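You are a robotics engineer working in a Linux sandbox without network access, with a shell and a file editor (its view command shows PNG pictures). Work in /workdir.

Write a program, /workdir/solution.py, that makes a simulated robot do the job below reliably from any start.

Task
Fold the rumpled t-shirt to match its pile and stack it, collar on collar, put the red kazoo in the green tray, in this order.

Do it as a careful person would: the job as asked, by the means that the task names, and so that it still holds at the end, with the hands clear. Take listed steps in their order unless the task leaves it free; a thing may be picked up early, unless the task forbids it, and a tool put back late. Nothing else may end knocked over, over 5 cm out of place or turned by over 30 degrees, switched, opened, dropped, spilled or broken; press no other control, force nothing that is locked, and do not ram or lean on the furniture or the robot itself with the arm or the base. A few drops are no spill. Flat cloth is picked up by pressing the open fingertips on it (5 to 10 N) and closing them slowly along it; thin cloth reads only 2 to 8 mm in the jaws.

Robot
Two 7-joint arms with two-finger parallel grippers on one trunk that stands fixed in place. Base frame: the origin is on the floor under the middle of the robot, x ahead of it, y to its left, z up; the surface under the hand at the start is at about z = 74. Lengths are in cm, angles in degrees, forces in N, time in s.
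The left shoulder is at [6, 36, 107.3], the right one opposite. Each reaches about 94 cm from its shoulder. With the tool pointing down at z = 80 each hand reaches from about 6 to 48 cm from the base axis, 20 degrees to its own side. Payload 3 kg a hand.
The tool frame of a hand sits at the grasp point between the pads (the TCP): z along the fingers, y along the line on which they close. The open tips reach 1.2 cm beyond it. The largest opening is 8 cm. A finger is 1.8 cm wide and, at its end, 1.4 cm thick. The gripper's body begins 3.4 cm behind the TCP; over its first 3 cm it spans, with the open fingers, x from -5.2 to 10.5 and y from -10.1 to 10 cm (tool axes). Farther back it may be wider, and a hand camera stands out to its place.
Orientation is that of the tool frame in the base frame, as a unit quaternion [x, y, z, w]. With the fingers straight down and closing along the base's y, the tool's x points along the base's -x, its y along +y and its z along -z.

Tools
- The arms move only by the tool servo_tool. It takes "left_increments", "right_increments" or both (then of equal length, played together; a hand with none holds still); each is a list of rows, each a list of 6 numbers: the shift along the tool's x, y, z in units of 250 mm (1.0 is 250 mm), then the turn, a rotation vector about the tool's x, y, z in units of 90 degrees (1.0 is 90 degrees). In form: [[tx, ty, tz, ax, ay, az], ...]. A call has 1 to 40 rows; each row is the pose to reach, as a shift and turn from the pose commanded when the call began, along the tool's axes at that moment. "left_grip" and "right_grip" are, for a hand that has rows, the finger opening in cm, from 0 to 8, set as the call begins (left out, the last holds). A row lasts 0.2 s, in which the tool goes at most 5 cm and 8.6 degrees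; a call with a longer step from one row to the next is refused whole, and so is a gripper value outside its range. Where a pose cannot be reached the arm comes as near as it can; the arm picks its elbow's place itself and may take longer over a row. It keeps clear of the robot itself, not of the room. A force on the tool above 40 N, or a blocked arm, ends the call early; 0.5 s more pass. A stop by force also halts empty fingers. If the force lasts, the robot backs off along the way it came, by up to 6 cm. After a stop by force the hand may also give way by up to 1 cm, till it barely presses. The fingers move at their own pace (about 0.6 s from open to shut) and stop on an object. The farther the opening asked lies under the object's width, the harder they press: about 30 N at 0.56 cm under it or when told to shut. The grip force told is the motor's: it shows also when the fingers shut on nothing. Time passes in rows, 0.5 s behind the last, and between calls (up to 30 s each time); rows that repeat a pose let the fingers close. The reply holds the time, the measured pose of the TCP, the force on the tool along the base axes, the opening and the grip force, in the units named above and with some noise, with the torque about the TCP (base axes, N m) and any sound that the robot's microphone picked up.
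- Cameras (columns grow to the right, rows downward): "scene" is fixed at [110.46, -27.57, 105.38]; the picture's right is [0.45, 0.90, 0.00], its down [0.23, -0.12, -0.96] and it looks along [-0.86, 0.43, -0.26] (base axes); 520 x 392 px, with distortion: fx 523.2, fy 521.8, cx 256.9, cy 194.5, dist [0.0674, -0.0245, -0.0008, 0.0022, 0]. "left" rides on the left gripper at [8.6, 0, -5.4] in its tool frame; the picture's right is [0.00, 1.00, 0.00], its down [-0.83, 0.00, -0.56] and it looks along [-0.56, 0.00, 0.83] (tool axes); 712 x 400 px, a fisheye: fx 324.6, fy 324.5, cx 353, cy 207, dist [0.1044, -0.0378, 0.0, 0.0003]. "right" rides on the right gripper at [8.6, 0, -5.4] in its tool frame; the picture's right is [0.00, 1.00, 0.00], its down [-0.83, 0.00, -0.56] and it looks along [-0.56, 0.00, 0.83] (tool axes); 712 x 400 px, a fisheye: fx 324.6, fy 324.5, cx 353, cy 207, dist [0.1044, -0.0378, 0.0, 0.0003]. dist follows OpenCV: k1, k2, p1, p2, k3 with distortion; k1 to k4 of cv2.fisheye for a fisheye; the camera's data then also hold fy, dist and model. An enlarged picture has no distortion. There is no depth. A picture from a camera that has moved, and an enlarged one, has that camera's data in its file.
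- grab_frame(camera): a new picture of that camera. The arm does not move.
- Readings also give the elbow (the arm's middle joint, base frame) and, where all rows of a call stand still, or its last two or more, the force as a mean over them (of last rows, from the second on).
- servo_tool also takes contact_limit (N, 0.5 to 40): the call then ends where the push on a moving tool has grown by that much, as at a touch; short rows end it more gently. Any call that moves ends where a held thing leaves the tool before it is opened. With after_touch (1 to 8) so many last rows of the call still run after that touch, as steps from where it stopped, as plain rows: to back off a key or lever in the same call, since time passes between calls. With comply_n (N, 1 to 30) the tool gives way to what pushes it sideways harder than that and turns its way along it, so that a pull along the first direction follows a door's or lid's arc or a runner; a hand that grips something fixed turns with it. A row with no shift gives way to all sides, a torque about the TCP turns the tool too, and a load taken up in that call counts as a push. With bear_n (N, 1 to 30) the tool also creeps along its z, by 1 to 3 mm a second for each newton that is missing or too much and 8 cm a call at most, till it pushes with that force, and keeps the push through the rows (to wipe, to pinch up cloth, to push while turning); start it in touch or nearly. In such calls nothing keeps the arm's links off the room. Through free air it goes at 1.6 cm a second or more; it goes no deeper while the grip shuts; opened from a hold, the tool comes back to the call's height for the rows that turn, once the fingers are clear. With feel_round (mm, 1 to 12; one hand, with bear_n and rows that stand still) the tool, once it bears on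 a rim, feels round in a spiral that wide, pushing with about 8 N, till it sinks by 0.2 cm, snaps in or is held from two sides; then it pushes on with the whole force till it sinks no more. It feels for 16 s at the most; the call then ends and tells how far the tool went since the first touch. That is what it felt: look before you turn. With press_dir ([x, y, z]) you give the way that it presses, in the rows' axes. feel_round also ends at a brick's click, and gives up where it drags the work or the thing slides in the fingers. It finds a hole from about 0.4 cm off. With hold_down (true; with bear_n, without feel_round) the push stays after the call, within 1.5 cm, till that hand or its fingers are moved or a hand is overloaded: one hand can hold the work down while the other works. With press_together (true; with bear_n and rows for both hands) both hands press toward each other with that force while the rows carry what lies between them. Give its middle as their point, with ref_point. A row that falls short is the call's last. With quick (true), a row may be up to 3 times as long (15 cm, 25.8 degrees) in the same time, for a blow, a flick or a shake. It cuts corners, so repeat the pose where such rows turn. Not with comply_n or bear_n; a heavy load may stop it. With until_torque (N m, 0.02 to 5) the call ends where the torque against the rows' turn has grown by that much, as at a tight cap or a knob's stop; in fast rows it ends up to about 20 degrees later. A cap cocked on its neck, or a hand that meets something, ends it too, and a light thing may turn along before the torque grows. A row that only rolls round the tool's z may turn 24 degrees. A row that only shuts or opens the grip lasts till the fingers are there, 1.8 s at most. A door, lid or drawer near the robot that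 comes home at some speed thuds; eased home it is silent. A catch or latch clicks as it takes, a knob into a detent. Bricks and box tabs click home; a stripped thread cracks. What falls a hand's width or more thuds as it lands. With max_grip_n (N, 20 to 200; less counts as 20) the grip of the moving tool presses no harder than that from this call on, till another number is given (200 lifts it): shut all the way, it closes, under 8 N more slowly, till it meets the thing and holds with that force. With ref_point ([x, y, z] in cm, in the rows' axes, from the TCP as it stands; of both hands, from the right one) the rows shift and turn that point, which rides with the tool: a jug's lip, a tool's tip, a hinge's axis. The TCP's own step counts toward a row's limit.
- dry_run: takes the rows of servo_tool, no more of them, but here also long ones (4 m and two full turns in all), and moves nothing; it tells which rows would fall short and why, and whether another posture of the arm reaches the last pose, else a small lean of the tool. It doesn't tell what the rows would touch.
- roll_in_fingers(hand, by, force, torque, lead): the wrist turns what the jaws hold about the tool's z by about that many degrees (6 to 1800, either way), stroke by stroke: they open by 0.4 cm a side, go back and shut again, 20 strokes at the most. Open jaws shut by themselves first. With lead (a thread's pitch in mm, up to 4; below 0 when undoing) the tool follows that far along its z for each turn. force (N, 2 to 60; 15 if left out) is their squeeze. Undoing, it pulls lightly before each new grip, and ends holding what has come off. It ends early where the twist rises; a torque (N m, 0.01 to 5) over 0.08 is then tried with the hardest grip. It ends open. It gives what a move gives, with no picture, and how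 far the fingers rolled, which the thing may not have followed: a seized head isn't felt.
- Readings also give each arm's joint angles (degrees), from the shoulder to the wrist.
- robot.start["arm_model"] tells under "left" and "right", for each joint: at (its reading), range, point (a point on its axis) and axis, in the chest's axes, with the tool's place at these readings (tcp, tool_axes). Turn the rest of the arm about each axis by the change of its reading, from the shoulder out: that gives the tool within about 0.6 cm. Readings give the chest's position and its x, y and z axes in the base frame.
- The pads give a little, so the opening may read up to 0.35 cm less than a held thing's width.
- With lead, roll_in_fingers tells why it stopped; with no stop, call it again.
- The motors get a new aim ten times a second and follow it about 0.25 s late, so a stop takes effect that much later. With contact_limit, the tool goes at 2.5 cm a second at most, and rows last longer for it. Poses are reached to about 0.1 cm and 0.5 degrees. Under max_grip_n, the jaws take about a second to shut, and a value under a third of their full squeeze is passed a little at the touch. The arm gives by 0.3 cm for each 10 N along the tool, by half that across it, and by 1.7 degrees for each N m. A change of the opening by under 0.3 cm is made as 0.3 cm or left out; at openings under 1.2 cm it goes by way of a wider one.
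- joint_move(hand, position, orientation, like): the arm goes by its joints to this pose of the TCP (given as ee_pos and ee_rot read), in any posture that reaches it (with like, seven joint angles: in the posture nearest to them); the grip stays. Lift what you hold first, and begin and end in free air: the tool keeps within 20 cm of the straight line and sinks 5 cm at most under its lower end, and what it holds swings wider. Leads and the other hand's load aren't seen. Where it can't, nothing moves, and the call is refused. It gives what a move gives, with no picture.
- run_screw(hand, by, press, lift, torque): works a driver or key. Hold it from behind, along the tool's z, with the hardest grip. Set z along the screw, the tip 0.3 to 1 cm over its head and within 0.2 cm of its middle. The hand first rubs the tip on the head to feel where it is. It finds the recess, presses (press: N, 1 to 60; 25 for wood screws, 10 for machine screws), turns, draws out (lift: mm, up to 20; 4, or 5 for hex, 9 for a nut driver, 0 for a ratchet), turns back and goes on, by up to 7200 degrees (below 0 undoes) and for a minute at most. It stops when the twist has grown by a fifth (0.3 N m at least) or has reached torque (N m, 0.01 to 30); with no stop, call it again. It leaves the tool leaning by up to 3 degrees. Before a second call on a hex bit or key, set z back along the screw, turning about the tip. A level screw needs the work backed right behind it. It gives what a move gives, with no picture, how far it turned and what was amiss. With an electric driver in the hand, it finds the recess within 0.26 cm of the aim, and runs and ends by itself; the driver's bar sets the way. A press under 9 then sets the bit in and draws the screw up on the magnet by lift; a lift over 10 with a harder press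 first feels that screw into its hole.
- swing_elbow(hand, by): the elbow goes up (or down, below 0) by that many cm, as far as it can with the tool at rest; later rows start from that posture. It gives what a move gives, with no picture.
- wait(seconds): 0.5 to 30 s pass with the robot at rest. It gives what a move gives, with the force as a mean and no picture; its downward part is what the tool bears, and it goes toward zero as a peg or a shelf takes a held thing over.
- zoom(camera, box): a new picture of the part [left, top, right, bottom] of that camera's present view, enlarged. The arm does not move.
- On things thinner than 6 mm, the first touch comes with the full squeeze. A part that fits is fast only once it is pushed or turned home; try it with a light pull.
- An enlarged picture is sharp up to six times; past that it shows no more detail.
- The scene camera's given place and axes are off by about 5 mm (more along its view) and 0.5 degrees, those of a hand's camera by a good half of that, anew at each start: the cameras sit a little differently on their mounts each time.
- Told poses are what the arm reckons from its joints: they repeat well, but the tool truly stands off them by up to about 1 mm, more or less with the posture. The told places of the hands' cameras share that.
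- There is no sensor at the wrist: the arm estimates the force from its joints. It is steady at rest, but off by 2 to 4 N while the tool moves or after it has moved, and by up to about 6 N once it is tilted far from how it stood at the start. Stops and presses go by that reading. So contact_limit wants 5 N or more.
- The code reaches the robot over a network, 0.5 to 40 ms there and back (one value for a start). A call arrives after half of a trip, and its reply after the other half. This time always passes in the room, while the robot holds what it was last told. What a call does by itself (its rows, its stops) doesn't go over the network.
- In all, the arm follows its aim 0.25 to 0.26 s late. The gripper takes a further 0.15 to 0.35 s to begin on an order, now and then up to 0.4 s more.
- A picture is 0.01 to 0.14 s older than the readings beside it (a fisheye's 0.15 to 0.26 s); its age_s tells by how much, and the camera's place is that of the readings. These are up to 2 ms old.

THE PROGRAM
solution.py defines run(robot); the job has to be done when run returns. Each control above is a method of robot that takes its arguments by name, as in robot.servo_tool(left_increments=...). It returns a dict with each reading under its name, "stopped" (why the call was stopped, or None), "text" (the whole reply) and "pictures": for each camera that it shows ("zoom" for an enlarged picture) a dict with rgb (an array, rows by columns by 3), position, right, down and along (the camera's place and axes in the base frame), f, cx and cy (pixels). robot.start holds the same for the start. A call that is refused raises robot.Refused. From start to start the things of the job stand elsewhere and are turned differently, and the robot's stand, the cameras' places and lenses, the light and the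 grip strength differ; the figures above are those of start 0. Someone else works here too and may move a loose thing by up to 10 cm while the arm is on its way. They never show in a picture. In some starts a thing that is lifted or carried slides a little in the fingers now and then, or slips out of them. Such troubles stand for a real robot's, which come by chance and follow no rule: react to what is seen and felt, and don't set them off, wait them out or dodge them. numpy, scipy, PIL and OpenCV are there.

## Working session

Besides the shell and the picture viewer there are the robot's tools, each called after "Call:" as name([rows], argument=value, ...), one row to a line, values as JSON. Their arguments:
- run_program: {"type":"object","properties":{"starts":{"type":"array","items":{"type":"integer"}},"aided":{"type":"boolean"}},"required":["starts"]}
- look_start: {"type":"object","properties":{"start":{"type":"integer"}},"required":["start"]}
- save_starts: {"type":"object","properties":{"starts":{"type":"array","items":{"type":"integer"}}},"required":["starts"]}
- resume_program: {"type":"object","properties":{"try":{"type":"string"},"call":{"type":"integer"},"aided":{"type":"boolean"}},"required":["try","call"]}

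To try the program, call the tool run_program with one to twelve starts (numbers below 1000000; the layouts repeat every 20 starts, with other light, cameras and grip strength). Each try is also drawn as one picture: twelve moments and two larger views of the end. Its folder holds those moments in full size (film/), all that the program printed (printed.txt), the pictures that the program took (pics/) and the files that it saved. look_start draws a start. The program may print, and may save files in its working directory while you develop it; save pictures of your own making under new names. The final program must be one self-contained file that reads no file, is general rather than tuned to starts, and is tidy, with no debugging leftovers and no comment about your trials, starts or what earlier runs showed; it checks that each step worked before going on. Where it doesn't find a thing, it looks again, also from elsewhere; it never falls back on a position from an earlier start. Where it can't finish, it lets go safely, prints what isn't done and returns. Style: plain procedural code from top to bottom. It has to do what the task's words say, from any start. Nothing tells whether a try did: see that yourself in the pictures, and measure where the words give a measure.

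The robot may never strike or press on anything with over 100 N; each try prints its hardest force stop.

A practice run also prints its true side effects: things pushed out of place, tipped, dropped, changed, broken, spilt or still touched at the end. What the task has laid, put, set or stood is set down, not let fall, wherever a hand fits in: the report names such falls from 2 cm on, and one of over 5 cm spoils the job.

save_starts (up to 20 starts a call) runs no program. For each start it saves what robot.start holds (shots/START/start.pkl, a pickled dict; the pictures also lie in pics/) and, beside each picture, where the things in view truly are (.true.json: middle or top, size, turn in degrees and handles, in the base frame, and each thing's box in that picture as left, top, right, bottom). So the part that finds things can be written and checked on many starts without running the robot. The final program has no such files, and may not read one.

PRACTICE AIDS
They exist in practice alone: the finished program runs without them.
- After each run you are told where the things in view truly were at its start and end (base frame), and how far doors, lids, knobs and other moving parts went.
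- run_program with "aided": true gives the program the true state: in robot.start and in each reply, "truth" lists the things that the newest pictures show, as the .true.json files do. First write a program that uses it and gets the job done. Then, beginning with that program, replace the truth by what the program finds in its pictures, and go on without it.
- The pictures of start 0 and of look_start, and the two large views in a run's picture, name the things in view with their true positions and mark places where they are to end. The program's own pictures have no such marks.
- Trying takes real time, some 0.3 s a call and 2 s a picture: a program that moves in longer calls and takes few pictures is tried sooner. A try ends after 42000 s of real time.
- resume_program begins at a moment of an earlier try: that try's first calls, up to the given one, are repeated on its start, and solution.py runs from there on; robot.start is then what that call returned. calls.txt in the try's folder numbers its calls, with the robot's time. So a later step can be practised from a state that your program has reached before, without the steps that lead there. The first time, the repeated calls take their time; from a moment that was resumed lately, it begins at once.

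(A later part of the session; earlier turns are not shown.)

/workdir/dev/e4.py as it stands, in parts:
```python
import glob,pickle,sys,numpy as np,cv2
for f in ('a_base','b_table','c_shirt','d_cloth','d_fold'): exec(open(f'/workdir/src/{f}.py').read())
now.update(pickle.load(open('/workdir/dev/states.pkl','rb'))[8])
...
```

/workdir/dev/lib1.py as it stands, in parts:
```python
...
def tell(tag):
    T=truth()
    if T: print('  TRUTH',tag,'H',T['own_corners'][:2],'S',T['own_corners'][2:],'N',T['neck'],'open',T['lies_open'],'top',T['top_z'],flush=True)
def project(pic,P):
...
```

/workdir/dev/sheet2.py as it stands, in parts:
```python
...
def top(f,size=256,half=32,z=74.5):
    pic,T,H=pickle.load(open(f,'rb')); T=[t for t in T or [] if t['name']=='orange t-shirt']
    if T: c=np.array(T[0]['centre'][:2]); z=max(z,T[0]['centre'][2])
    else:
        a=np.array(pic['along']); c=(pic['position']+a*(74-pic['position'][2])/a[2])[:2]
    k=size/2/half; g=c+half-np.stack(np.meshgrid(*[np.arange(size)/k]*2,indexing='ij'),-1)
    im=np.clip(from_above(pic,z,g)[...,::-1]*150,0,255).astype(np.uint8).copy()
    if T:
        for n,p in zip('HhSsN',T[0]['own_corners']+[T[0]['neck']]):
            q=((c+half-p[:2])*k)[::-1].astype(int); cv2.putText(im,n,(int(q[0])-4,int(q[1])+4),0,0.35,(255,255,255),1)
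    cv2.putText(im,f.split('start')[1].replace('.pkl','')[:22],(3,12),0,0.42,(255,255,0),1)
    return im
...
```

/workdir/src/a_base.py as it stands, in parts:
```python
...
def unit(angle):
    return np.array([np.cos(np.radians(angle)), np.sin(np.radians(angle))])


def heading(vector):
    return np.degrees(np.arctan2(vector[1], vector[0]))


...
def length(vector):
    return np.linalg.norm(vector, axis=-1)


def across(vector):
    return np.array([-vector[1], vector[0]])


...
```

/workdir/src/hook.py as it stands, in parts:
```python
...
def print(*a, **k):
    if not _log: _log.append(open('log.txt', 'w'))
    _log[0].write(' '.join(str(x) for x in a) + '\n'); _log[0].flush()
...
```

Call:
run_program(starts=[0,1,2,3,4,5,6,7,8,9,10,11], aided=true)

```text
start 0: the program ran to its end; ended at 5 s after 97 calls; force stops 0; side effects: none; picture: runs/014_start0/film.png
truly, at the start (base frame, cm): orange t-shirt middle [54.5, -11.5, 76.8], its own corners (two of the hem, then the upper outer ends) [[56.6, -5.3, 74.2], [47.7, -7.8, 74.2], [44.9, -10.6, 74.1], [62.9, -7.5, 74.1]], the middle of its top edge [51.8, -21.4, 74.2], 20% lying open; red kazoo middle [51.7, 24.0, 75.3], turned 79.0 degrees; green tray top [36.9, 21.5, 74.5], turned -88.0 degrees; blue kazoo middle [57.5, 24.2, 75.3], turned -96.0 degrees; green tray middle [36.9, 21.5, 75.2], turned -88.0 degrees; folded orange t-shirt middle [51.6, -49.2, 77.9], turned -99.0 degrees
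truly, at the end (base frame, cm): orange t-shirt middle [54.5, -11.5, 76.8], its own corners (two of the hem, then the upper outer ends) [[56.6, -5.3, 74.2], [47.7, -7.8, 74.2], [44.9, -10.6, 74.1], [62.9, -7.5, 74.1]], the middle of its top edge [51.8, -21.4, 74.2], 20% lying open; red kazoo middle [51.7, 24.0, 75.3], turned 79.0 degrees; green tray top [36.9, 21.5, 74.5], turned -88.0 degrees; green tray middle [36.9, 21.5, 75.2], turned -88.0 degrees; blue kazoo middle [57.5, 24.2, 75.3], turned -96.0 degrees
(48, -28) -100 far left  | 0:xxxx | 20:xxxx | 40:xxxx | 55:xxxx
(48, -28) -100 far right  | 0:xOxx | 20:xOxx | 40:xOxx | 55:xOxx
(50, -20) -100 far left  | 0:Oxxx | 20:xxxx | 40:xxxx | 55:OxxO
(50, -20) -100 far right  | 0:xOxx | 20:xOxx | 40:xOxx | 55:xOxx
(54, 12) 62 far left  | 0:xOxx | 20:xxxx | 40:xxxx | 55:xxxx
(54, 12) 62 far right  | 0:xOOO | 20:xOOx | 40:xOOx | 55:xOOx

start 1: the program ran to its end; ended at 6 s after 97 calls; force stops 0; side effects: none; picture: runs/014_start1/film.png
truly, at the start (base frame, cm): orange t-shirt middle [52.5, -18.2, 76.7], its own corners (two of the hem, then the upper outer ends) [[51.8, -19.0, 74.1], [57.2, -16.9, 74.1], [61.0, -15.5, 74.2], [43.8, -21.3, 74.1]], the middle of its top edge [62.8, -20.9, 74.3], 24% lying open; red kazoo middle [51.0, 24.7, 75.3], turned -112.0 degrees; green tray top [37.0, 21.3, 74.5], turned -69.0 degrees; blue kazoo middle [59.9, 18.5, 75.3], turned -98.0 degrees; green tray middle [37.0, 21.3, 75.2], turned -69.0 degrees
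truly, at the end (base frame, cm): orange t-shirt middle [52.5, -18.2, 76.7], its own corners (two of the hem, then the upper outer ends) [[51.8, -19.0, 74.1], [57.2, -16.9, 74.1], [61.0, -15.5, 74.2], [43.8, -21.3, 74.1]], the middle of its top edge [62.8, -20.9, 74.3], 24% lying open; red kazoo middle [51.0, 24.7, 75.3], turned -112.0 degrees; green tray top [37.0, 21.3, 74.5], turned -69.0 degrees; green tray middle [37.0, 21.3, 75.2], turned -69.0 degrees; blue kazoo middle [59.9, 18.5, 75.3], turned -98.0 degrees
(48, -28) -88 far left  | 0:xxxx | 20:xxxx | 40:xxxx | 55:xxxO
(48, -28) -88 far right  | 0:xxxx | 20:xOxx | 40:xOxx | 55:xOxx
(50, -20) -88 far left  | 0:OxOx | 20:OOOO | 40:OxxO | 55:OxxO
(50, -20) -88 far right  | 0:xxxx | 20:xOxx | 40:xOxx | 55:xOxx
(54, 12) 76 far left  | 0:xxxx | 20:xOxx | 40:xOxx | 55:xOxx
(54, 12) 76 far right  | 0:xOxx | 20:xOxx | 40:xOxx | 55:xOxx

start 2: the program ran to its end; ended at 5 s after 97 calls; force stops 0; side effects: none; picture: runs/014_start2/film.png
truly, at the start (base frame, cm): orange t-shirt middle [64.8, -31.0, 76.7], its own corners (two of the hem, then the upper outer ends) [[64.9, -30.0, 74.1], [61.8, -34.9, 74.1], [59.5, -38.2, 74.2], [70.0, -23.4, 74.1]], the middle of its top edge [54.9, -34.9, 74.3], 24% lying open; red kazoo middle [59.6, 5.9, 75.3], turned 67.0 degrees; green tray top [45.9, 5.9, 74.5], turned -84.0 degrees; blue kazoo middle [68.5, 4.3, 75.3], turned -120.0 degrees; green tray middle [45.9, 5.9, 75.2], turned -84.0 degrees; folded orange t-shirt middle [56.7, -72.4, 77.9], turned -105.0 degrees; folded orange t-shirt middle [57.2, -73.1, 75.8], turned -107.0 degrees; shirt board middle [57.3, -72.9, 74.4], turned -106.0 degrees
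truly, at the end (base frame, cm): orange t-shirt middle [64.8, -31.0, 76.7], its own corners (two of the hem, then the upper outer ends) [[64.9, -30.0, 74.1], [61.8, -34.9, 74.1], [59.5, -38.2, 74.2], [70.0, -23.4, 74.1]], the middle of its top edge [54.9, -34.9, 74.3], 24% lying open; red kazoo middle [59.6, 5.9, 75.3], turned 67.0 degrees; green tray top [45.9, 5.9, 74.5], turned -84.0 degrees
(48, -28) -76 far left  | 0:xxxx | 20:Oxxx | 40:xxxO | 55:xxOO
(48, -28) -76 far right  | 0:xxxx | 20:xOxx | 40:xOxx | 55:xOxx
(50, -20) -76 far left  | 0:OOOO | 20:OxxO | 40:OxxO | 55:OxxO
(50, -20) -76 far right  | 0:xxxx | 20:xOOx | 40:xOOx | 55:xOOx
(54, 12) 88 far left  | 0:xOxx | 20:xOxx | 40:xOxx | 55:xOxx
(54, 12) 88 far right  | 0:xOxx | 20:xOxx | 40:OOxO | 55:OOxx

start 3: the program ran to its end; ended at 4 s after 97 calls; force stops 0; side effects: none; picture: runs/014_start3/film.png
truly, at the start (base frame, cm): orange t-shirt middle [60.0, -7.9, 76.8], its own corners (two of the hem, then the upper outer ends) [[66.3, -9.8, 74.2], [63.5, -1.1, 74.2], [60.5, 1.7, 74.1], [64.3, -16.2, 74.1]], the middle of its top edge [50.1, -5.7, 74.2], 20% lying open; red kazoo middle [57.5, 30.3, 75.3], turned -99.0 degrees; green tray top [43.8, 30.3, 74.5], turned -85.0 degrees; green tray middle [43.8, 30.3, 75.2], turned -85.0 degrees; blue kazoo middle [64.6, 28.7, 75.3], turned -100.0 degrees; folded orange t-shirt middle [56.6, -37.3, 77.9], turned -86.0 degrees; folded orange t-shirt middle [57.2, -37.8, 75.8], turned -89.0 degrees; shirt board middle [57.3, -37.6, 74.4], turned -88.0 degrees
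truly, at the end (base frame, cm): orange t-shirt middle [60.0, -7.9, 76.8], its own corners (two of the hem, then the upper outer ends) [[66.3, -9.8, 74.2], [63.5, -1.1, 74.2], [60.5, 1.7, 74.1], [64.3, -16.2, 74.1]], the middle of its top edge [50.1, -5.7, 74.2], 20% lying open; red kazoo middle [57.5, 30.3, 75.3], turned -99.0 degrees; green tray top [43.8, 30.3, 74.5], turned -85.0 degrees; green tray middle [43.8, 30.3, 75.2], turned -85.0 degrees; blue kazoo middle [64.6, 28.7, 75.3], turned -100.0 degrees
(48, -28) -62 far left  | 0:xOxO | 20:xOxO | 40:xOxO | 55:xOxO
(48, -28) -62 far right  | 0:xxxx | 20:xxxx | 40:xOxx | 55:xOxx
(50, -20) -62 far left  | 0:OxxO | 20:OxxO | 40:xOxO | 55:xOxO
(50, -20) -62 far right  | 0:xxxx | 20:xxxx | 40:xOxx | 55:xOxx
(54, 12) 100 far left  | 0:xOOO | 20:OOOO | 40:xOOx | 55:xOOx
(54, 12) 100 far right  | 0:xxxx | 20:xOxx | 40:xOxx | 55:xOxx

start 4: the program ran to its end; ended at 4 s after 97 calls; force stops 0; side effects: none; picture: runs/014_start4/film.png
truly, at the start (base frame, cm): orange t-shirt middle [55.0, -11.1, 76.7], its own corners (two of the hem, then the upper outer ends) [[55.2, -10.1, 74.1], [51.5, -14.6, 74.1], [48.9, -17.7, 74.2], [60.9, -4.1, 74.1]], the middle of its top edge [44.6, -13.9, 74.3], 24% lying open; red kazoo middle [48.5, 29.0, 75.3], turned 107.0 degrees; green tray top [35.1, 20.1, 74.5], turned -92.0 degrees; blue kazoo middle [56.3, 23.6, 75.3], turned -109.0 degrees; green tray middle [35.1, 20.1, 75.2], turned -92.0 degrees; folded orange t-shirt middle [49.3, -48.8, 77.9], turned -56.0 degrees; folded orange t-shirt middle [50.1, -48.9, 75.8], turned -59.0 degrees; shirt board middle [50.0, -48.7, 74.4], turned -58.0 degrees
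truly, at the end (base frame, cm): orange t-shirt middle [55.0, -11.1, 76.7], its own corners (two of the hem, then the upper outer ends) [[55.2, -10.1, 74.1], [51.5, -14.6, 74.1], [48.9, -17.7, 74.2], [60.9, -4.1, 74.1]], the middle of its top edge [44.6, -13.9, 74.3], 24% lying open; red kazoo middle [48.5, 29.0, 75.3], turned 107.0 degrees; green tray top [35.1, 20.1, 74.5], turned -92.0 degrees; green tray middle [35.1, 20.1, 75.2], turned -92.0 degrees; blue kazoo middle [56.3, 23.6, 75.3], turned -109.0 degrees
(56, -30) -100 far left  | 0:xxxx | 20:xxxx | 40:xxxx | 55:xxxx
(56, -30) -100 far right  | 0:xOxx | 20:xOxx | 40:xOxx | 55:xOxx
(64, -48) -100 far left  | 0:xxxx | 20:xxxx | 40:xxxx | 55:xxxx
(64, -48) -100 far right  | 0:xxxx | 20:xxxx | 40:xxxx | 55:xxxx
(52, 2) 62 far left  | 0:xxxx | 20:xxxx | 40:xxxx | 55:xxxx
(52, 2) 62 far right  | 0:xOxx | 20:xOxx | 40:xOxx | 55:xOxO

start 5: the program ran to its end; ended at 4 s after 97 calls; force stops 0; side effects: none; picture: runs/014_start5/film.png
truly, at the start (base frame, cm): orange t-shirt middle [53.0, -13.9, 76.7], its own corners (two of the hem, then the upper outer ends) [[52.9, -15.0, 74.1], [56.4, -10.3, 74.1], [58.9, -7.2, 74.2], [47.4, -21.1, 74.1]], the middle of its top edge [63.3, -10.8, 74.3], 24% lying open; red kazoo middle [49.8, 19.9, 75.3], turned 109.0 degrees; green tray top [36.5, 20.1, 74.5], turned -97.0 degrees; blue kazoo middle [59.7, 25.3, 75.3], turned -92.0 degrees; green tray middle [36.5, 20.1, 75.2], turned -97.0 degrees; folded orange t-shirt middle [49.0, -52.7, 77.9], turned -58.0 degrees; folded orange t-shirt middle [49.8, -52.9, 75.8], turned -60.0 degrees; shirt board middle [49.8, -52.7, 74.4], turned -59.0 degrees
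truly, at the end (base frame, cm): orange t-shirt middle [53.0, -13.9, 76.7], its own corners (two of the hem, then the upper outer ends) [[52.9, -15.0, 74.1], [56.4, -10.3, 74.1], [58.9, -7.2, 74.2], [47.4, -21.1, 74.1]], the middle of its top edge [63.3, -10.8, 74.3], 24% lying open; red kazoo middle [49.8, 19.9, 75.3], turned 109.0 degrees; green tray top [36.5, 20.1, 74.5], turned -97.0 degrees; green tray middle [36.5, 20.1, 75.2], turned -97.0 degrees; blue kazoo middle [59.7, 25.3, 75.3], turned -92.0 degrees
(56, -30) -88 far left  | 0:xxxx | 20:xxxx | 40:xxxx | 55:xxxx
(56, -30) -88 far right  | 0:xxxx | 20:xOxx | 40:xOxx | 55:xOxx
(64, -48) -88 far left  | 0:xxxx | 20:xxxx | 40:xxxx | 55:xxxx
(64, -48) -88 far right  | 0:xxxx | 20:xxxx | 40:xxxx | 55:xxxx
(52, 2) 76 far left  | 0:xxxx | 20:xOxx | 40:xxxx | 55:xxxx
(52, 2) 76 far right  | 0:xOxx | 20:xOxx | 40:xOxO | 55:OOxx

start 6: the program ran to its end; ended at 4 s after 97 calls; force stops 0; side effects: none; picture: runs/014_start6/film.png
truly, at the start (base frame, cm): orange t-shirt middle [58.1, -6.9, 76.8], its own corners (two of the hem, then the upper outer ends) [[52.4, -3.6, 74.2], [53.2, -12.8, 74.2], [55.5, -16.1, 74.1], [55.8, 2.2, 74.1]], the middle of its top edge [67.3, -11.3, 74.2], 21% lying open; red kazoo middle [55.2, 25.4, 75.3], turned -68.0 degrees; green tray top [40.5, 25.1, 74.5], turned -94.0 degrees; green tray middle [40.5, 25.1, 75.2], turned -94.0 degrees; folded orange t-shirt middle [56.6, -37.9, 77.9], turned -74.0 degrees; blue kazoo middle [63.6, 31.3, 75.3], turned -79.0 degrees; folded orange t-shirt middle [57.3, -38.3, 75.8], turned -76.0 degrees; shirt board middle [57.3, -38.1, 74.4], turned -75.0 degrees
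truly, at the end (base frame, cm): orange t-shirt middle [58.1, -6.9, 76.8], its own corners (two of the hem, then the upper outer ends) [[52.4, -3.6, 74.2], [53.2, -12.8, 74.2], [55.5, -16.1, 74.1], [55.8, 2.2, 74.1]], the middle of its top edge [67.3, -11.3, 74.2], 21% lying open; red kazoo middle [55.2, 25.4, 75.3], turned -68.0 degrees; green tray top [40.5, 25.1, 74.5], turned -94.0 degrees; green tray middle [40.5, 25.1, 75.2], turned -94.0 degrees; blue kazoo middle [63.6, 31.3, 75.3], turned -79.0 degrees
(56, -30) -76 far left  | 0:xxxx | 20:xxxx | 40:xxxx | 55:xxxx
(56, -30) -76 far right  | 0:xxxx | 20:xOxx | 40:xOxx | 55:xOxx
(64, -48) -76 far left  | 0:xxxx | 20:xxxx | 40:xxxx | 55:xxxx
(64, -48) -76 far right  | 0:xxxx | 20:xxxx | 40:xxxx | 55:xxxx
(52, 2) 88 far left  | 0:xxxx | 20:xOOx | 40:xxxx | 55:xOxx
(52, 2) 88 far right  | 0:xOxx | 20:xOOO | 40:xOOx | 55:xOxx

start 7: the program ran to its end; ended at 3 s after 97 calls; force stops 0; side effects: none; picture: runs/014_start7/film.png
truly, at the start (base frame, cm): orange t-shirt middle [53.3, -16.7, 76.8], its own corners (two of the hem, then the upper outer ends) [[48.4, -12.3, 74.2], [47.2, -21.4, 74.2], [48.7, -25.1, 74.1], [53.0, -7.4, 74.1]], the middle of its top edge [61.3, -23.0, 74.2], 20% lying open; red kazoo middle [50.5, 21.0, 75.3], turned -90.0 degrees; green tray top [40.0, 15.1, 74.5], turned -76.0 degrees; blue kazoo middle [57.1, 16.9, 75.3], turned -97.0 degrees; green tray middle [40.0, 15.1, 75.2], turned -76.0 degrees; folded orange t-shirt middle [46.6, -49.6, 77.9], turned -58.0 degrees; folded orange t-shirt middle [47.4, -49.7, 75.8], turned -61.0 degrees; shirt board middle [47.4, -49.5, 74.4], turned -59.0 degrees
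truly, at the end (base frame, cm): orange t-shirt middle [53.3, -16.7, 76.8], its own corners (two of the hem, then the upper outer ends) [[48.4, -12.3, 74.2], [47.2, -21.4, 74.2], [48.7, -25.1, 74.1], [53.0, -7.4, 74.1]], the middle of its top edge [61.3, -23.0, 74.2], 20% lying open; red kazoo middle [50.5, 21.0, 75.3], turned -90.0 degrees; green tray top [40.0, 15.1, 74.5], turned -76.0 degrees; green tray middle [40.0, 15.1, 75.2], turned -76.0 degrees; blue kazoo middle [57.1, 16.9, 75.3], turned -97.0 degrees
(56, -30) -62 far left  | 0:xxxx | 20:xxxx | 40:xxxx | 55:xxxx
(56, -30) -62 far right  | 0:xxxx | 20:xxxx | 40:xOxx | 55:xOxx
(64, -48) -62 far left  | 0:xxxx | 20:xxxx | 40:xxxx | 55:xxxx
(64, -48) -62 far right  | 0:xxxx | 20:xxxx | 40:xxxx | 55:xxxx
(52, 2) 100 far left  | 0:xxxx | 20:xxxx | 40:xxxx | 55:xxxx
(52, 2) 100 far right  | 0:xxxx | 20:xOxx | 40:xOxx | 55:xOxx

start 8: the program ran to its end; ended at 3 s after 97 calls; force stops 0; side effects: none; picture: runs/014_start8/film.png
truly, at the start (base frame, cm): orange t-shirt middle [53.6, -14.1, 76.7], its own corners (two of the hem, then the upper outer ends) [[53.8, -15.2, 74.1], [55.5, -9.6, 74.1], [56.8, -5.8, 74.2], [50.7, -22.9, 74.1]], the middle of its top edge [62.2, -7.7, 74.3], 25% lying open; red kazoo middle [50.8, 24.4, 75.3], turned -91.0 degrees; green tray top [40.1, 20.9, 74.5], turned -105.0 degrees; blue kazoo middle [58.1, 25.7, 75.3], turned -94.0 degrees; green tray middle [40.1, 20.9, 75.2], turned -105.0 degrees; folded orange t-shirt middle [47.4, -45.1, 77.9], turned -113.0 degrees; folded orange t-shirt middle [47.7, -45.8, 75.8], turned -115.0 degrees; shirt board middle [47.9, -45.7, 74.4], turned -114.0 degrees
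truly, at the end (base frame, cm): orange t-shirt middle [53.6, -14.1, 76.7], its own corners (two of the hem, then the upper outer ends) [[53.8, -15.2, 74.1], [55.5, -9.6, 74.1], [56.8, -5.8, 74.2], [50.7, -22.9, 74.1]], the middle of its top edge [62.2, -7.7, 74.3], 25% lying open; red kazoo middle [50.8, 24.4, 75.3], turned -91.0 degrees; green tray top [40.1, 20.9, 74.5], turned -105.0 degrees; green tray middle [40.1, 20.9, 75.2], turned -105.0 degrees; blue kazoo middle [58.1, 25.7, 75.3], turned -94.0 degrees
(62, -38) -100 far left  | 0:xxxx | 20:xxxx | 40:xxxx | 55:xxxx
(62, -38) -100 far right  | 0:xxxx | 20:xxxx | 40:xxxx | 55:xxxx
(46, 16) 62 far left  | 0:xOxx | 20:xxxx | 40:xxxx | 55:xxxx
(46, 16) 62 far right  | 0:xOOO | 20:xOxx | 40:xOOx | 55:xOOx
(62, -6) 62 far left  | 0:xxxx | 20:xxxx | 40:xxxx | 55:xxxx
(62, -6) 62 far right  | 0:xOxx | 20:xOxx | 40:xOxx | 55:OOxO

start 9: the program ran to its end; ended at 6 s after 97 calls; force stops 0; side effects: none; picture: runs/014_start9/film.png
truly, at the start (base frame, cm): orange t-shirt middle [50.2, -6.3, 76.7], its own corners (two of the hem, then the upper outer ends) [[50.5, -5.3, 74.1], [46.2, -9.2, 74.1], [43.2, -11.9, 74.2], [57.1, -0.2, 74.1]], the middle of its top edge [39.5, -7.5, 74.3], 24% lying open; red kazoo middle [44.9, 26.8, 75.3], turned -70.0 degrees; green tray top [32.0, 22.8, 74.5], turned -71.0 degrees; blue kazoo middle [54.5, 28.2, 75.3], turned -83.0 degrees; folded orange t-shirt middle [42.3, -36.2, 77.9], turned -72.0 degrees; folded orange t-shirt middle [43.0, -36.5, 75.8], turned -74.0 degrees; shirt board middle [43.0, -36.3, 74.4], turned -73.0 degrees; yellow mailer left inner wall middle [66.5, 43.6, 64.3], turned to 0.0 degrees (shut 90.0, open 0.0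); green tray middle [32.0, 22.8, 75.2], turned -71.0 degrees
truly, at the end (base frame, cm): orange t-shirt middle [50.2, -6.3, 76.7], its own corners (two of the hem, then the upper outer ends) [[50.5, -5.3, 74.1], [46.2, -9.2, 74.1], [43.2, -11.9, 74.2], [57.1, -0.2, 74.1]], the middle of its top edge [39.5, -7.5, 74.3], 24% lying open; red kazoo middle [44.9, 26.8, 75.3], turned -70.0 degrees; green tray top [32.0, 22.8, 74.5], turned -71.0 degrees; blue kazoo middle [54.5, 28.2, 75.3], turned -83.0 degrees; green tray middle [32.0, 22.8, 75.2], turned -71.0 degrees
truly, parts that move: yellow mailer left inner wall turns from 90 (shut) to 0 (open) degrees: 0 at the start, 0 to 0 on the way, 0 at the end
(62, -38) -88 far left  | 0:xxxx | 20:xxxx | 40:xxxx | 55:xxxx
(62, -38) -88 far right  | 0:xxxx | 20:xxxx | 40:xxxx | 55:xxxx
(46, 16) 76 far left  | 0:xOxx | 20:xOxx | 40:xOxx | 55:xOxx
(46, 16) 76 far right  | 0:xOxO | 20:xOxx | 40:xOxx | 55:xOxx
(62, -6) 76 far left  | 0:xxxx | 20:xxxx | 40:xxxx | 55:xxxx
(62, -6) 76 far right  | 0:xOOO | 20:OOxO | 40:xOOO | 55:xOOx

start 10: the program ran to its end; ended at 4 s after 97 calls; force stops 0; side effects: none; picture: runs/014_start10/film.png
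truly, at the start (base frame, cm): orange t-shirt middle [60.2, -11.3, 76.7], its own corners (two of the hem, then the upper outer ends) [[60.6, -10.3, 74.1], [56.2, -14.2, 74.1], [53.1, -16.8, 74.2], [67.2, -5.3, 74.1]], the middle of its top edge [49.5, -12.4, 74.3], 24% lying open; red kazoo middle [54.1, 23.5, 75.3], turned -86.0 degrees; green tray top [41.0, 20.8, 74.5], turned -83.0 degrees; green tray middle [41.0, 20.8, 75.2], turned -83.0 degrees; blue kazoo middle [63.7, 22.7, 75.3], turned -93.0 degrees; folded orange t-shirt middle [51.9, -49.5, 77.9], turned -70.0 degrees; folded orange t-shirt middle [52.7, -49.8, 75.8], turned -72.0 degrees; shirt board middle [52.7, -49.6, 74.4], turned -71.0 degrees
truly, at the end (base frame, cm): orange t-shirt middle [60.2, -11.3, 76.7], its own corners (two of the hem, then the upper outer ends) [[60.6, -10.3, 74.1], [56.2, -14.2, 74.1], [53.1, -16.8, 74.2], [67.2, -5.3, 74.1]], the middle of its top edge [49.5, -12.4, 74.3], 24% lying open; red kazoo middle [54.1, 23.5, 75.3], turned -86.0 degrees; green tray top [41.0, 20.8, 74.5], turned -83.0 degrees; green tray middle [41.0, 20.8, 75.2], turned -83.0 degrees; blue kazoo middle [63.7, 22.7, 75.3], turned -93.0 degrees
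(62, -38) -76 far left  | 0:xxxx | 20:xxxx | 40:xxxx | 55:xxxx
(62, -38) -76 far right  | 0:xxxx | 20:xxxx | 40:xxxx | 55:xxxx
(46, 16) 88 far left  | 0:xOxx | 20:xOxx | 40:xOxx | 55:xOxx
(46, 16) 88 far right  | 0:xOxx | 20:xOxx | 40:xOxx | 55:xOxO
(62, -6) 88 far left  | 0:xxxx | 20:xxxx | 40:xxxx | 55:xxxx
(62, -6) 88 far right  | 0:xxxx | 20:xxxx | 40:xxxx | 55:xxxx

start 11: the program ran to its end; ended at 3 s after 97 calls; force stops 0; side effects: none; picture: runs/014_start11/film.png
truly, at the start (base frame, cm): orange t-shirt middle [52.9, -12.5, 76.8], its own corners (two of the hem, then the upper outer ends) [[46.4, -13.1, 74.2], [52.2, -20.2, 74.2], [56.0, -21.6, 74.1], [45.9, -6.4, 74.1]], the middle of its top edge [63.0, -10.9, 74.2], 20% lying open; red kazoo middle [50.8, 21.0, 75.3], turned -99.0 degrees; green tray top [39.6, 22.6, 74.5], turned -76.0 degrees; blue kazoo middle [56.6, 24.6, 75.3], turned -95.0 degrees; green tray middle [39.6, 22.6, 75.2], turned -76.0 degrees; folded orange t-shirt middle [46.4, -47.8, 77.9], turned -55.0 degrees; folded orange t-shirt middle [47.2, -47.9, 75.8], turned -57.0 degrees; shirt board middle [47.1, -47.7, 74.4], turned -56.0 degrees
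truly, at the end (base frame, cm): orange t-shirt middle [52.9, -12.5, 76.8], its own corners (two of the hem, then the upper outer ends) [[46.4, -13.1, 74.2], [52.2, -20.2, 74.2], [56.0, -21.6, 74.1], [45.9, -6.4, 74.1]], the middle of its top edge [63.0, -10.9, 74.2], 20% lying open; red kazoo middle [50.8, 21.0, 75.3], turned -99.0 degrees; green tray top [39.6, 22.6, 74.5], turned -76.0 degrees; green tray middle [39.6, 22.6, 75.2], turned -76.0 degrees; blue kazoo middle [56.6, 24.6, 75.3], turned -95.0 degrees
(62, -38) -62 far left  | 0:xxxx | 20:xxxx | 40:xxxx | 55:xxxx
(62, -38) -62 far right  | 0:xxxx | 20:xxxx | 40:xxxx | 55:xxxx
(46, 16) 100 far left  | 0:xOOO | 20:xOOx | 40:xOOx | 55:xOOx
(46, 16) 100 far right  | 0:xxxx | 20:xOxO | 40:xOxx | 55:xOxx
(62, -6) 100 far left  | 0:xxxx | 20:xxxx | 40:xxxx | 55:xxxx
(62, -6) 100 far right  | 0:xxxx | 20:xxxx | 40:xxxx | 55:xxxx
```

```bash
cd /workdir; python3 - <<'EOF'
import cv2,glob,numpy as np
ims=[]
for f in ['runs/013_start10/film/01_138s.png','runs/013_start10/film/03_148s.png','runs/013_start10/film/05_158s.png','runs/013_start10/film/07_167s.png']:
    i=cv2.imread(f); print(i.shape); ims.append(cv2.resize(i,(760,570),interpolation=cv2.INTER_CUBIC))
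cv2.imwrite('dev/t.png',np.vstack([np.hstack(ims[:2]),np.hstack(ims[2:])]))
EOF
cat runs/014_start*/probe.txt | grep short | sed -E 's/^\([^)]*\) [-0-9]+ \w+ [0-9]+ \([^)]*\) //; s/[-0-9.]+/N/g' | cut -c1-200 | sort | uniq -c | sort -rn | head -12
```

```text
(400, 640, 3)
(400, 640, 3)
(400, 640, 3)
(400, 640, 3)
    107 left hand would fall short: row N (row N: the arm would meet the other arm; short by N cm and N degrees; another posture of the arm reaches the last pose)
     54 left hand would fall short: row N, N (row N: the arm would meet the other arm; short by N cm and N degrees; another posture of the arm reaches the last pose)
     52 left hand would fall short: row N, N, N, N (row N: the arm is stretched; short by N cm and N degrees; another posture of the arm reaches the last pose)
     47 left hand would fall short: row N, N, N (row N: the arm is stretched; short by N cm and N degrees; another posture of the arm reaches the last pose)
     42 left hand would fall short: row N, N, N, N, N (row N: the arm is stretched; short by N cm and N degrees; another posture of the arm reaches the last pose)
     36 left hand would fall short: row N, N, N (row N: the arm would meet the other arm; short by N cm and N degrees; another posture of the arm reaches the last pose)
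     36 left hand would fall short: row N (row N: the arm would meet the other arm; short by N cm and N degrees; another posture of the arm reaches the last pose) right hand would fall short: row N (row N: th
     34 left hand would fall short: row N, N (row N: joint N at its end (N is at the shoulder); short by N cm and N degrees; another posture of the arm reaches the last pose)
     32 left hand would fall short: row N (row N: the arm would meet the other arm; short by N cm and N degrees; another posture of the arm reaches the last pose) right hand would fall short: row N, N, N, N, 
     31 left hand would fall short: row N, N, N (row N: joint N at its end (N is at the shoulder); short by N cm and N degrees; another posture of the arm reaches the last pose)
     25 left hand would fall short: row N, N (row N: the arm would meet the other arm; short by N cm and N degrees; another posture of the arm reaches the last pose) right hand would fall short: row N (row N:
     22 left hand would fall short: row N (row N: the arm is stretched; short by N cm and N degrees; no clear posture reaches the last pose from here)
```

View /workdir/dev/t.png

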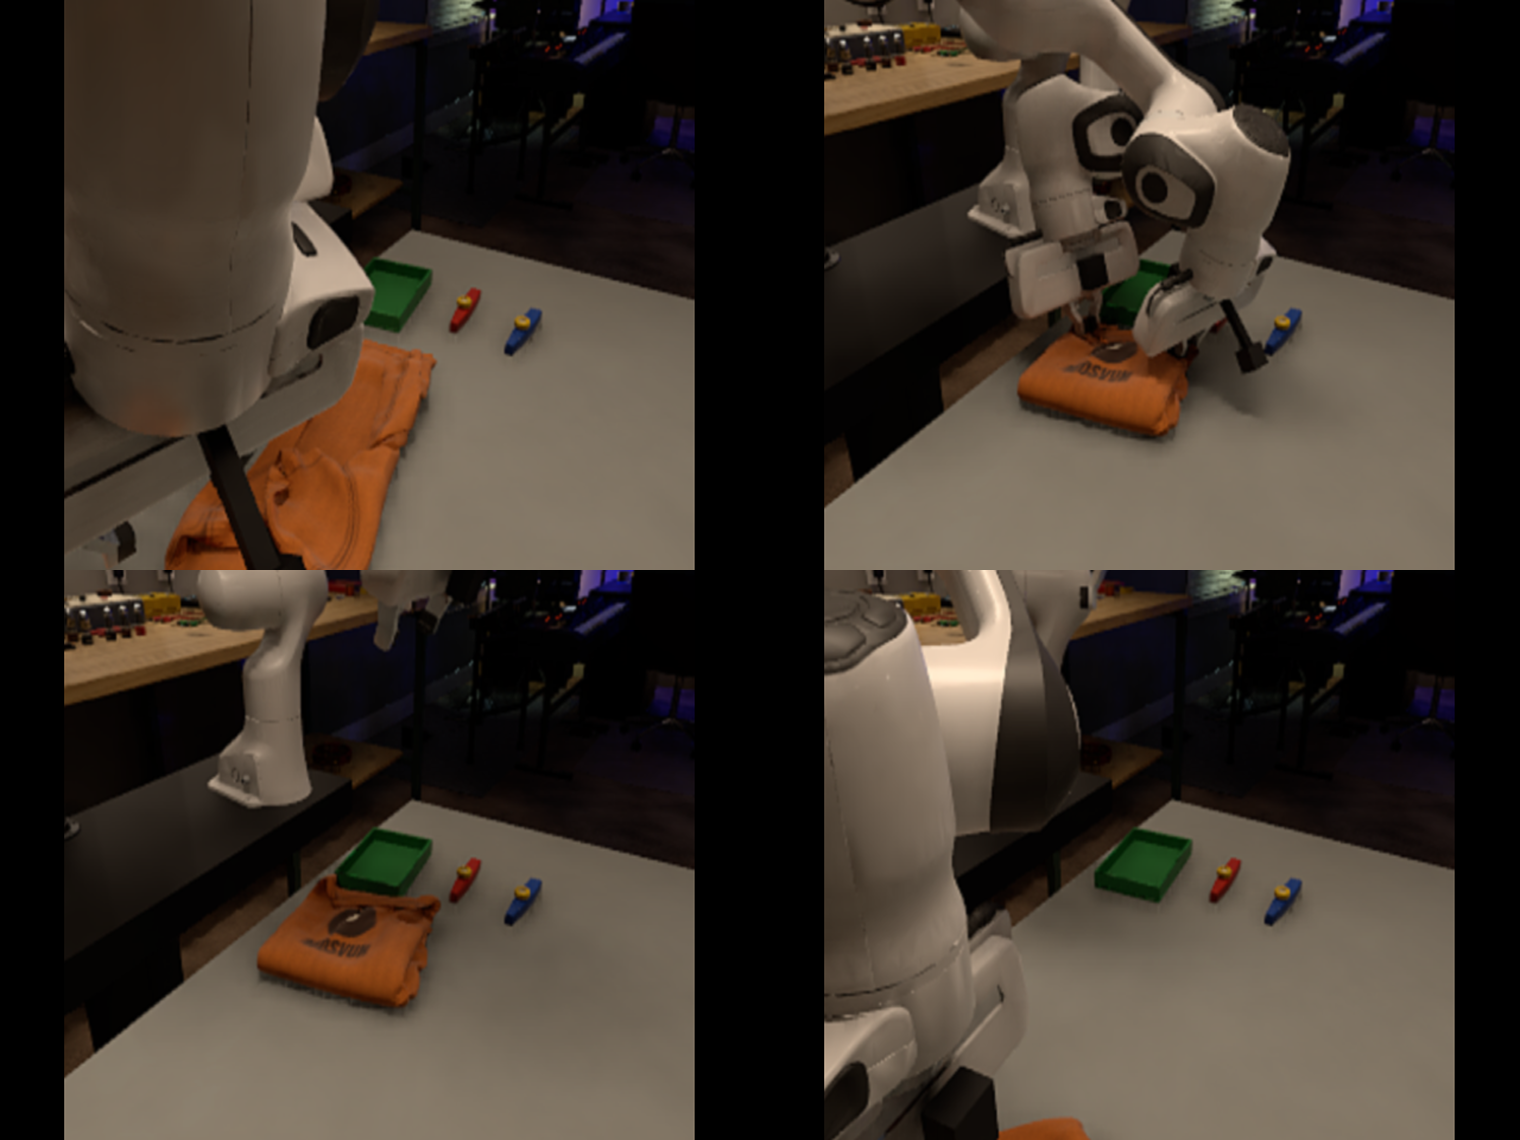

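```bash
cd /workdir; cat > dev/e5.py <<'EOF'
import glob,pickle,sys,re,numpy as np,cv2,ast
for f in ('a_base','b_table','c_shirt'): exec(open(f'/workdir/src/{f}.py').read())
for log in sorted(glob.glob('/workdir/runs/00[78]_*/log.txt')):
    L=open(log).read().split('\n')
    for i,l in enumerate(L):
        if 'let_go<lay_out<spread_by_side' in l:
            P=[np.array(ast.literal_eval(x)) for x in re.findall(r' [lr](\[[^\]]*\]) e',L[i-1])]
            S=[np.array(ast.literal_eval(x)) for x in re.findall(r' [lr](\[[^\]]*\]) e',L[i-2])]
            pic=[x for x in L[i:i+4] if 'PIC' in x]
            if not pic or '{' not in pic[0]: continue
            T=ast.literal_eval(pic[0][pic[0].index('{'):pic[0].index('}')+1])
            if T['lies_open']<0.85: continue
            C=np.array(T['own_corners']+[T['neck']])[:,:2]; m=(P[0]+P[1])[:2]/2; a=unit(heading(P[0]-P[1]))
            t=across(a)*np.sign((C.mean(0)-m)@across(a)); a=a*np.sign((C[4]-m)@a)
            Q=np.column_stack([(C-m)@t,(C-m)@a]); o=[*np.argsort(Q[:2,0]),*(2+np.argsort(Q[2:4,0])),4]
            print(log.split('/')[-2],'run %.0f'%length((S[0]+S[1])[:2]/2-m),'half %.1f'%(length(P[0]-P[1])/2),Q[o].round().astype(int).tolist())
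held=np.array([HEM+[-1.5,1.5],CUFF-[2.1,0.2]]); al=unit(heading(held[1]-held[0]))
print('model',((np.array([HEM,HEM*[-1,1],CUFF,CUFF*[-1,1],[0,40.3]])-held.mean(0))@np.array([across(al),al]).T).round().tolist())
EOF
python3 dev/e5.py
```

```text
008_start0 run 41 half 16.0 [[-1, -17], [25, -22], [-4, 17], [39, 3], [21, 18]]
008_start1 run 45 half 16.1 [[-1, -18], [26, -22], [-1, 18], [41, 4], [22, 20]]
008_start10 run 45 half 16.2 [[-3, -17], [27, -26], [-2, 18], [43, 1], [24, 17]]
008_start10 run 45 half 16.2 [[0, -17], [24, -20], [-2, 17], [41, 3], [22, 19]]
008_start11 run 49 half 16.2 [[-2, -16], [27, -26], [-1, 18], [43, 3], [23, 19]]
008_start3 run 48 half 16.1 [[-1, -18], [26, -24], [-3, 17], [44, 2], [22, 18]]
008_start5 run 42 half 16.3 [[-2, -17], [24, -23], [-2, 16], [42, 3], [22, 17]]
008_start6 run 47 half 16.0 [[-2, -16], [23, -24], [-1, 16], [44, 1], [24, 18]]
008_start7 run 41 half 16.2 [[-3, -17], [22, -25], [0, 18], [42, 1], [22, 16]]
008_start7 run 41 half 16.0 [[-2, -16], [24, -23], [-2, 17], [39, 3], [22, 17]]
008_start9 run 46 half 16.0 [[-3, -16], [25, -24], [-2, 17], [43, 4], [22, 19]]
model [[-2.0, -16.0], [26.0, -25.0], [-2.0, 16.0], [44.0, 1.0], [24.0, 18.0]]
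```

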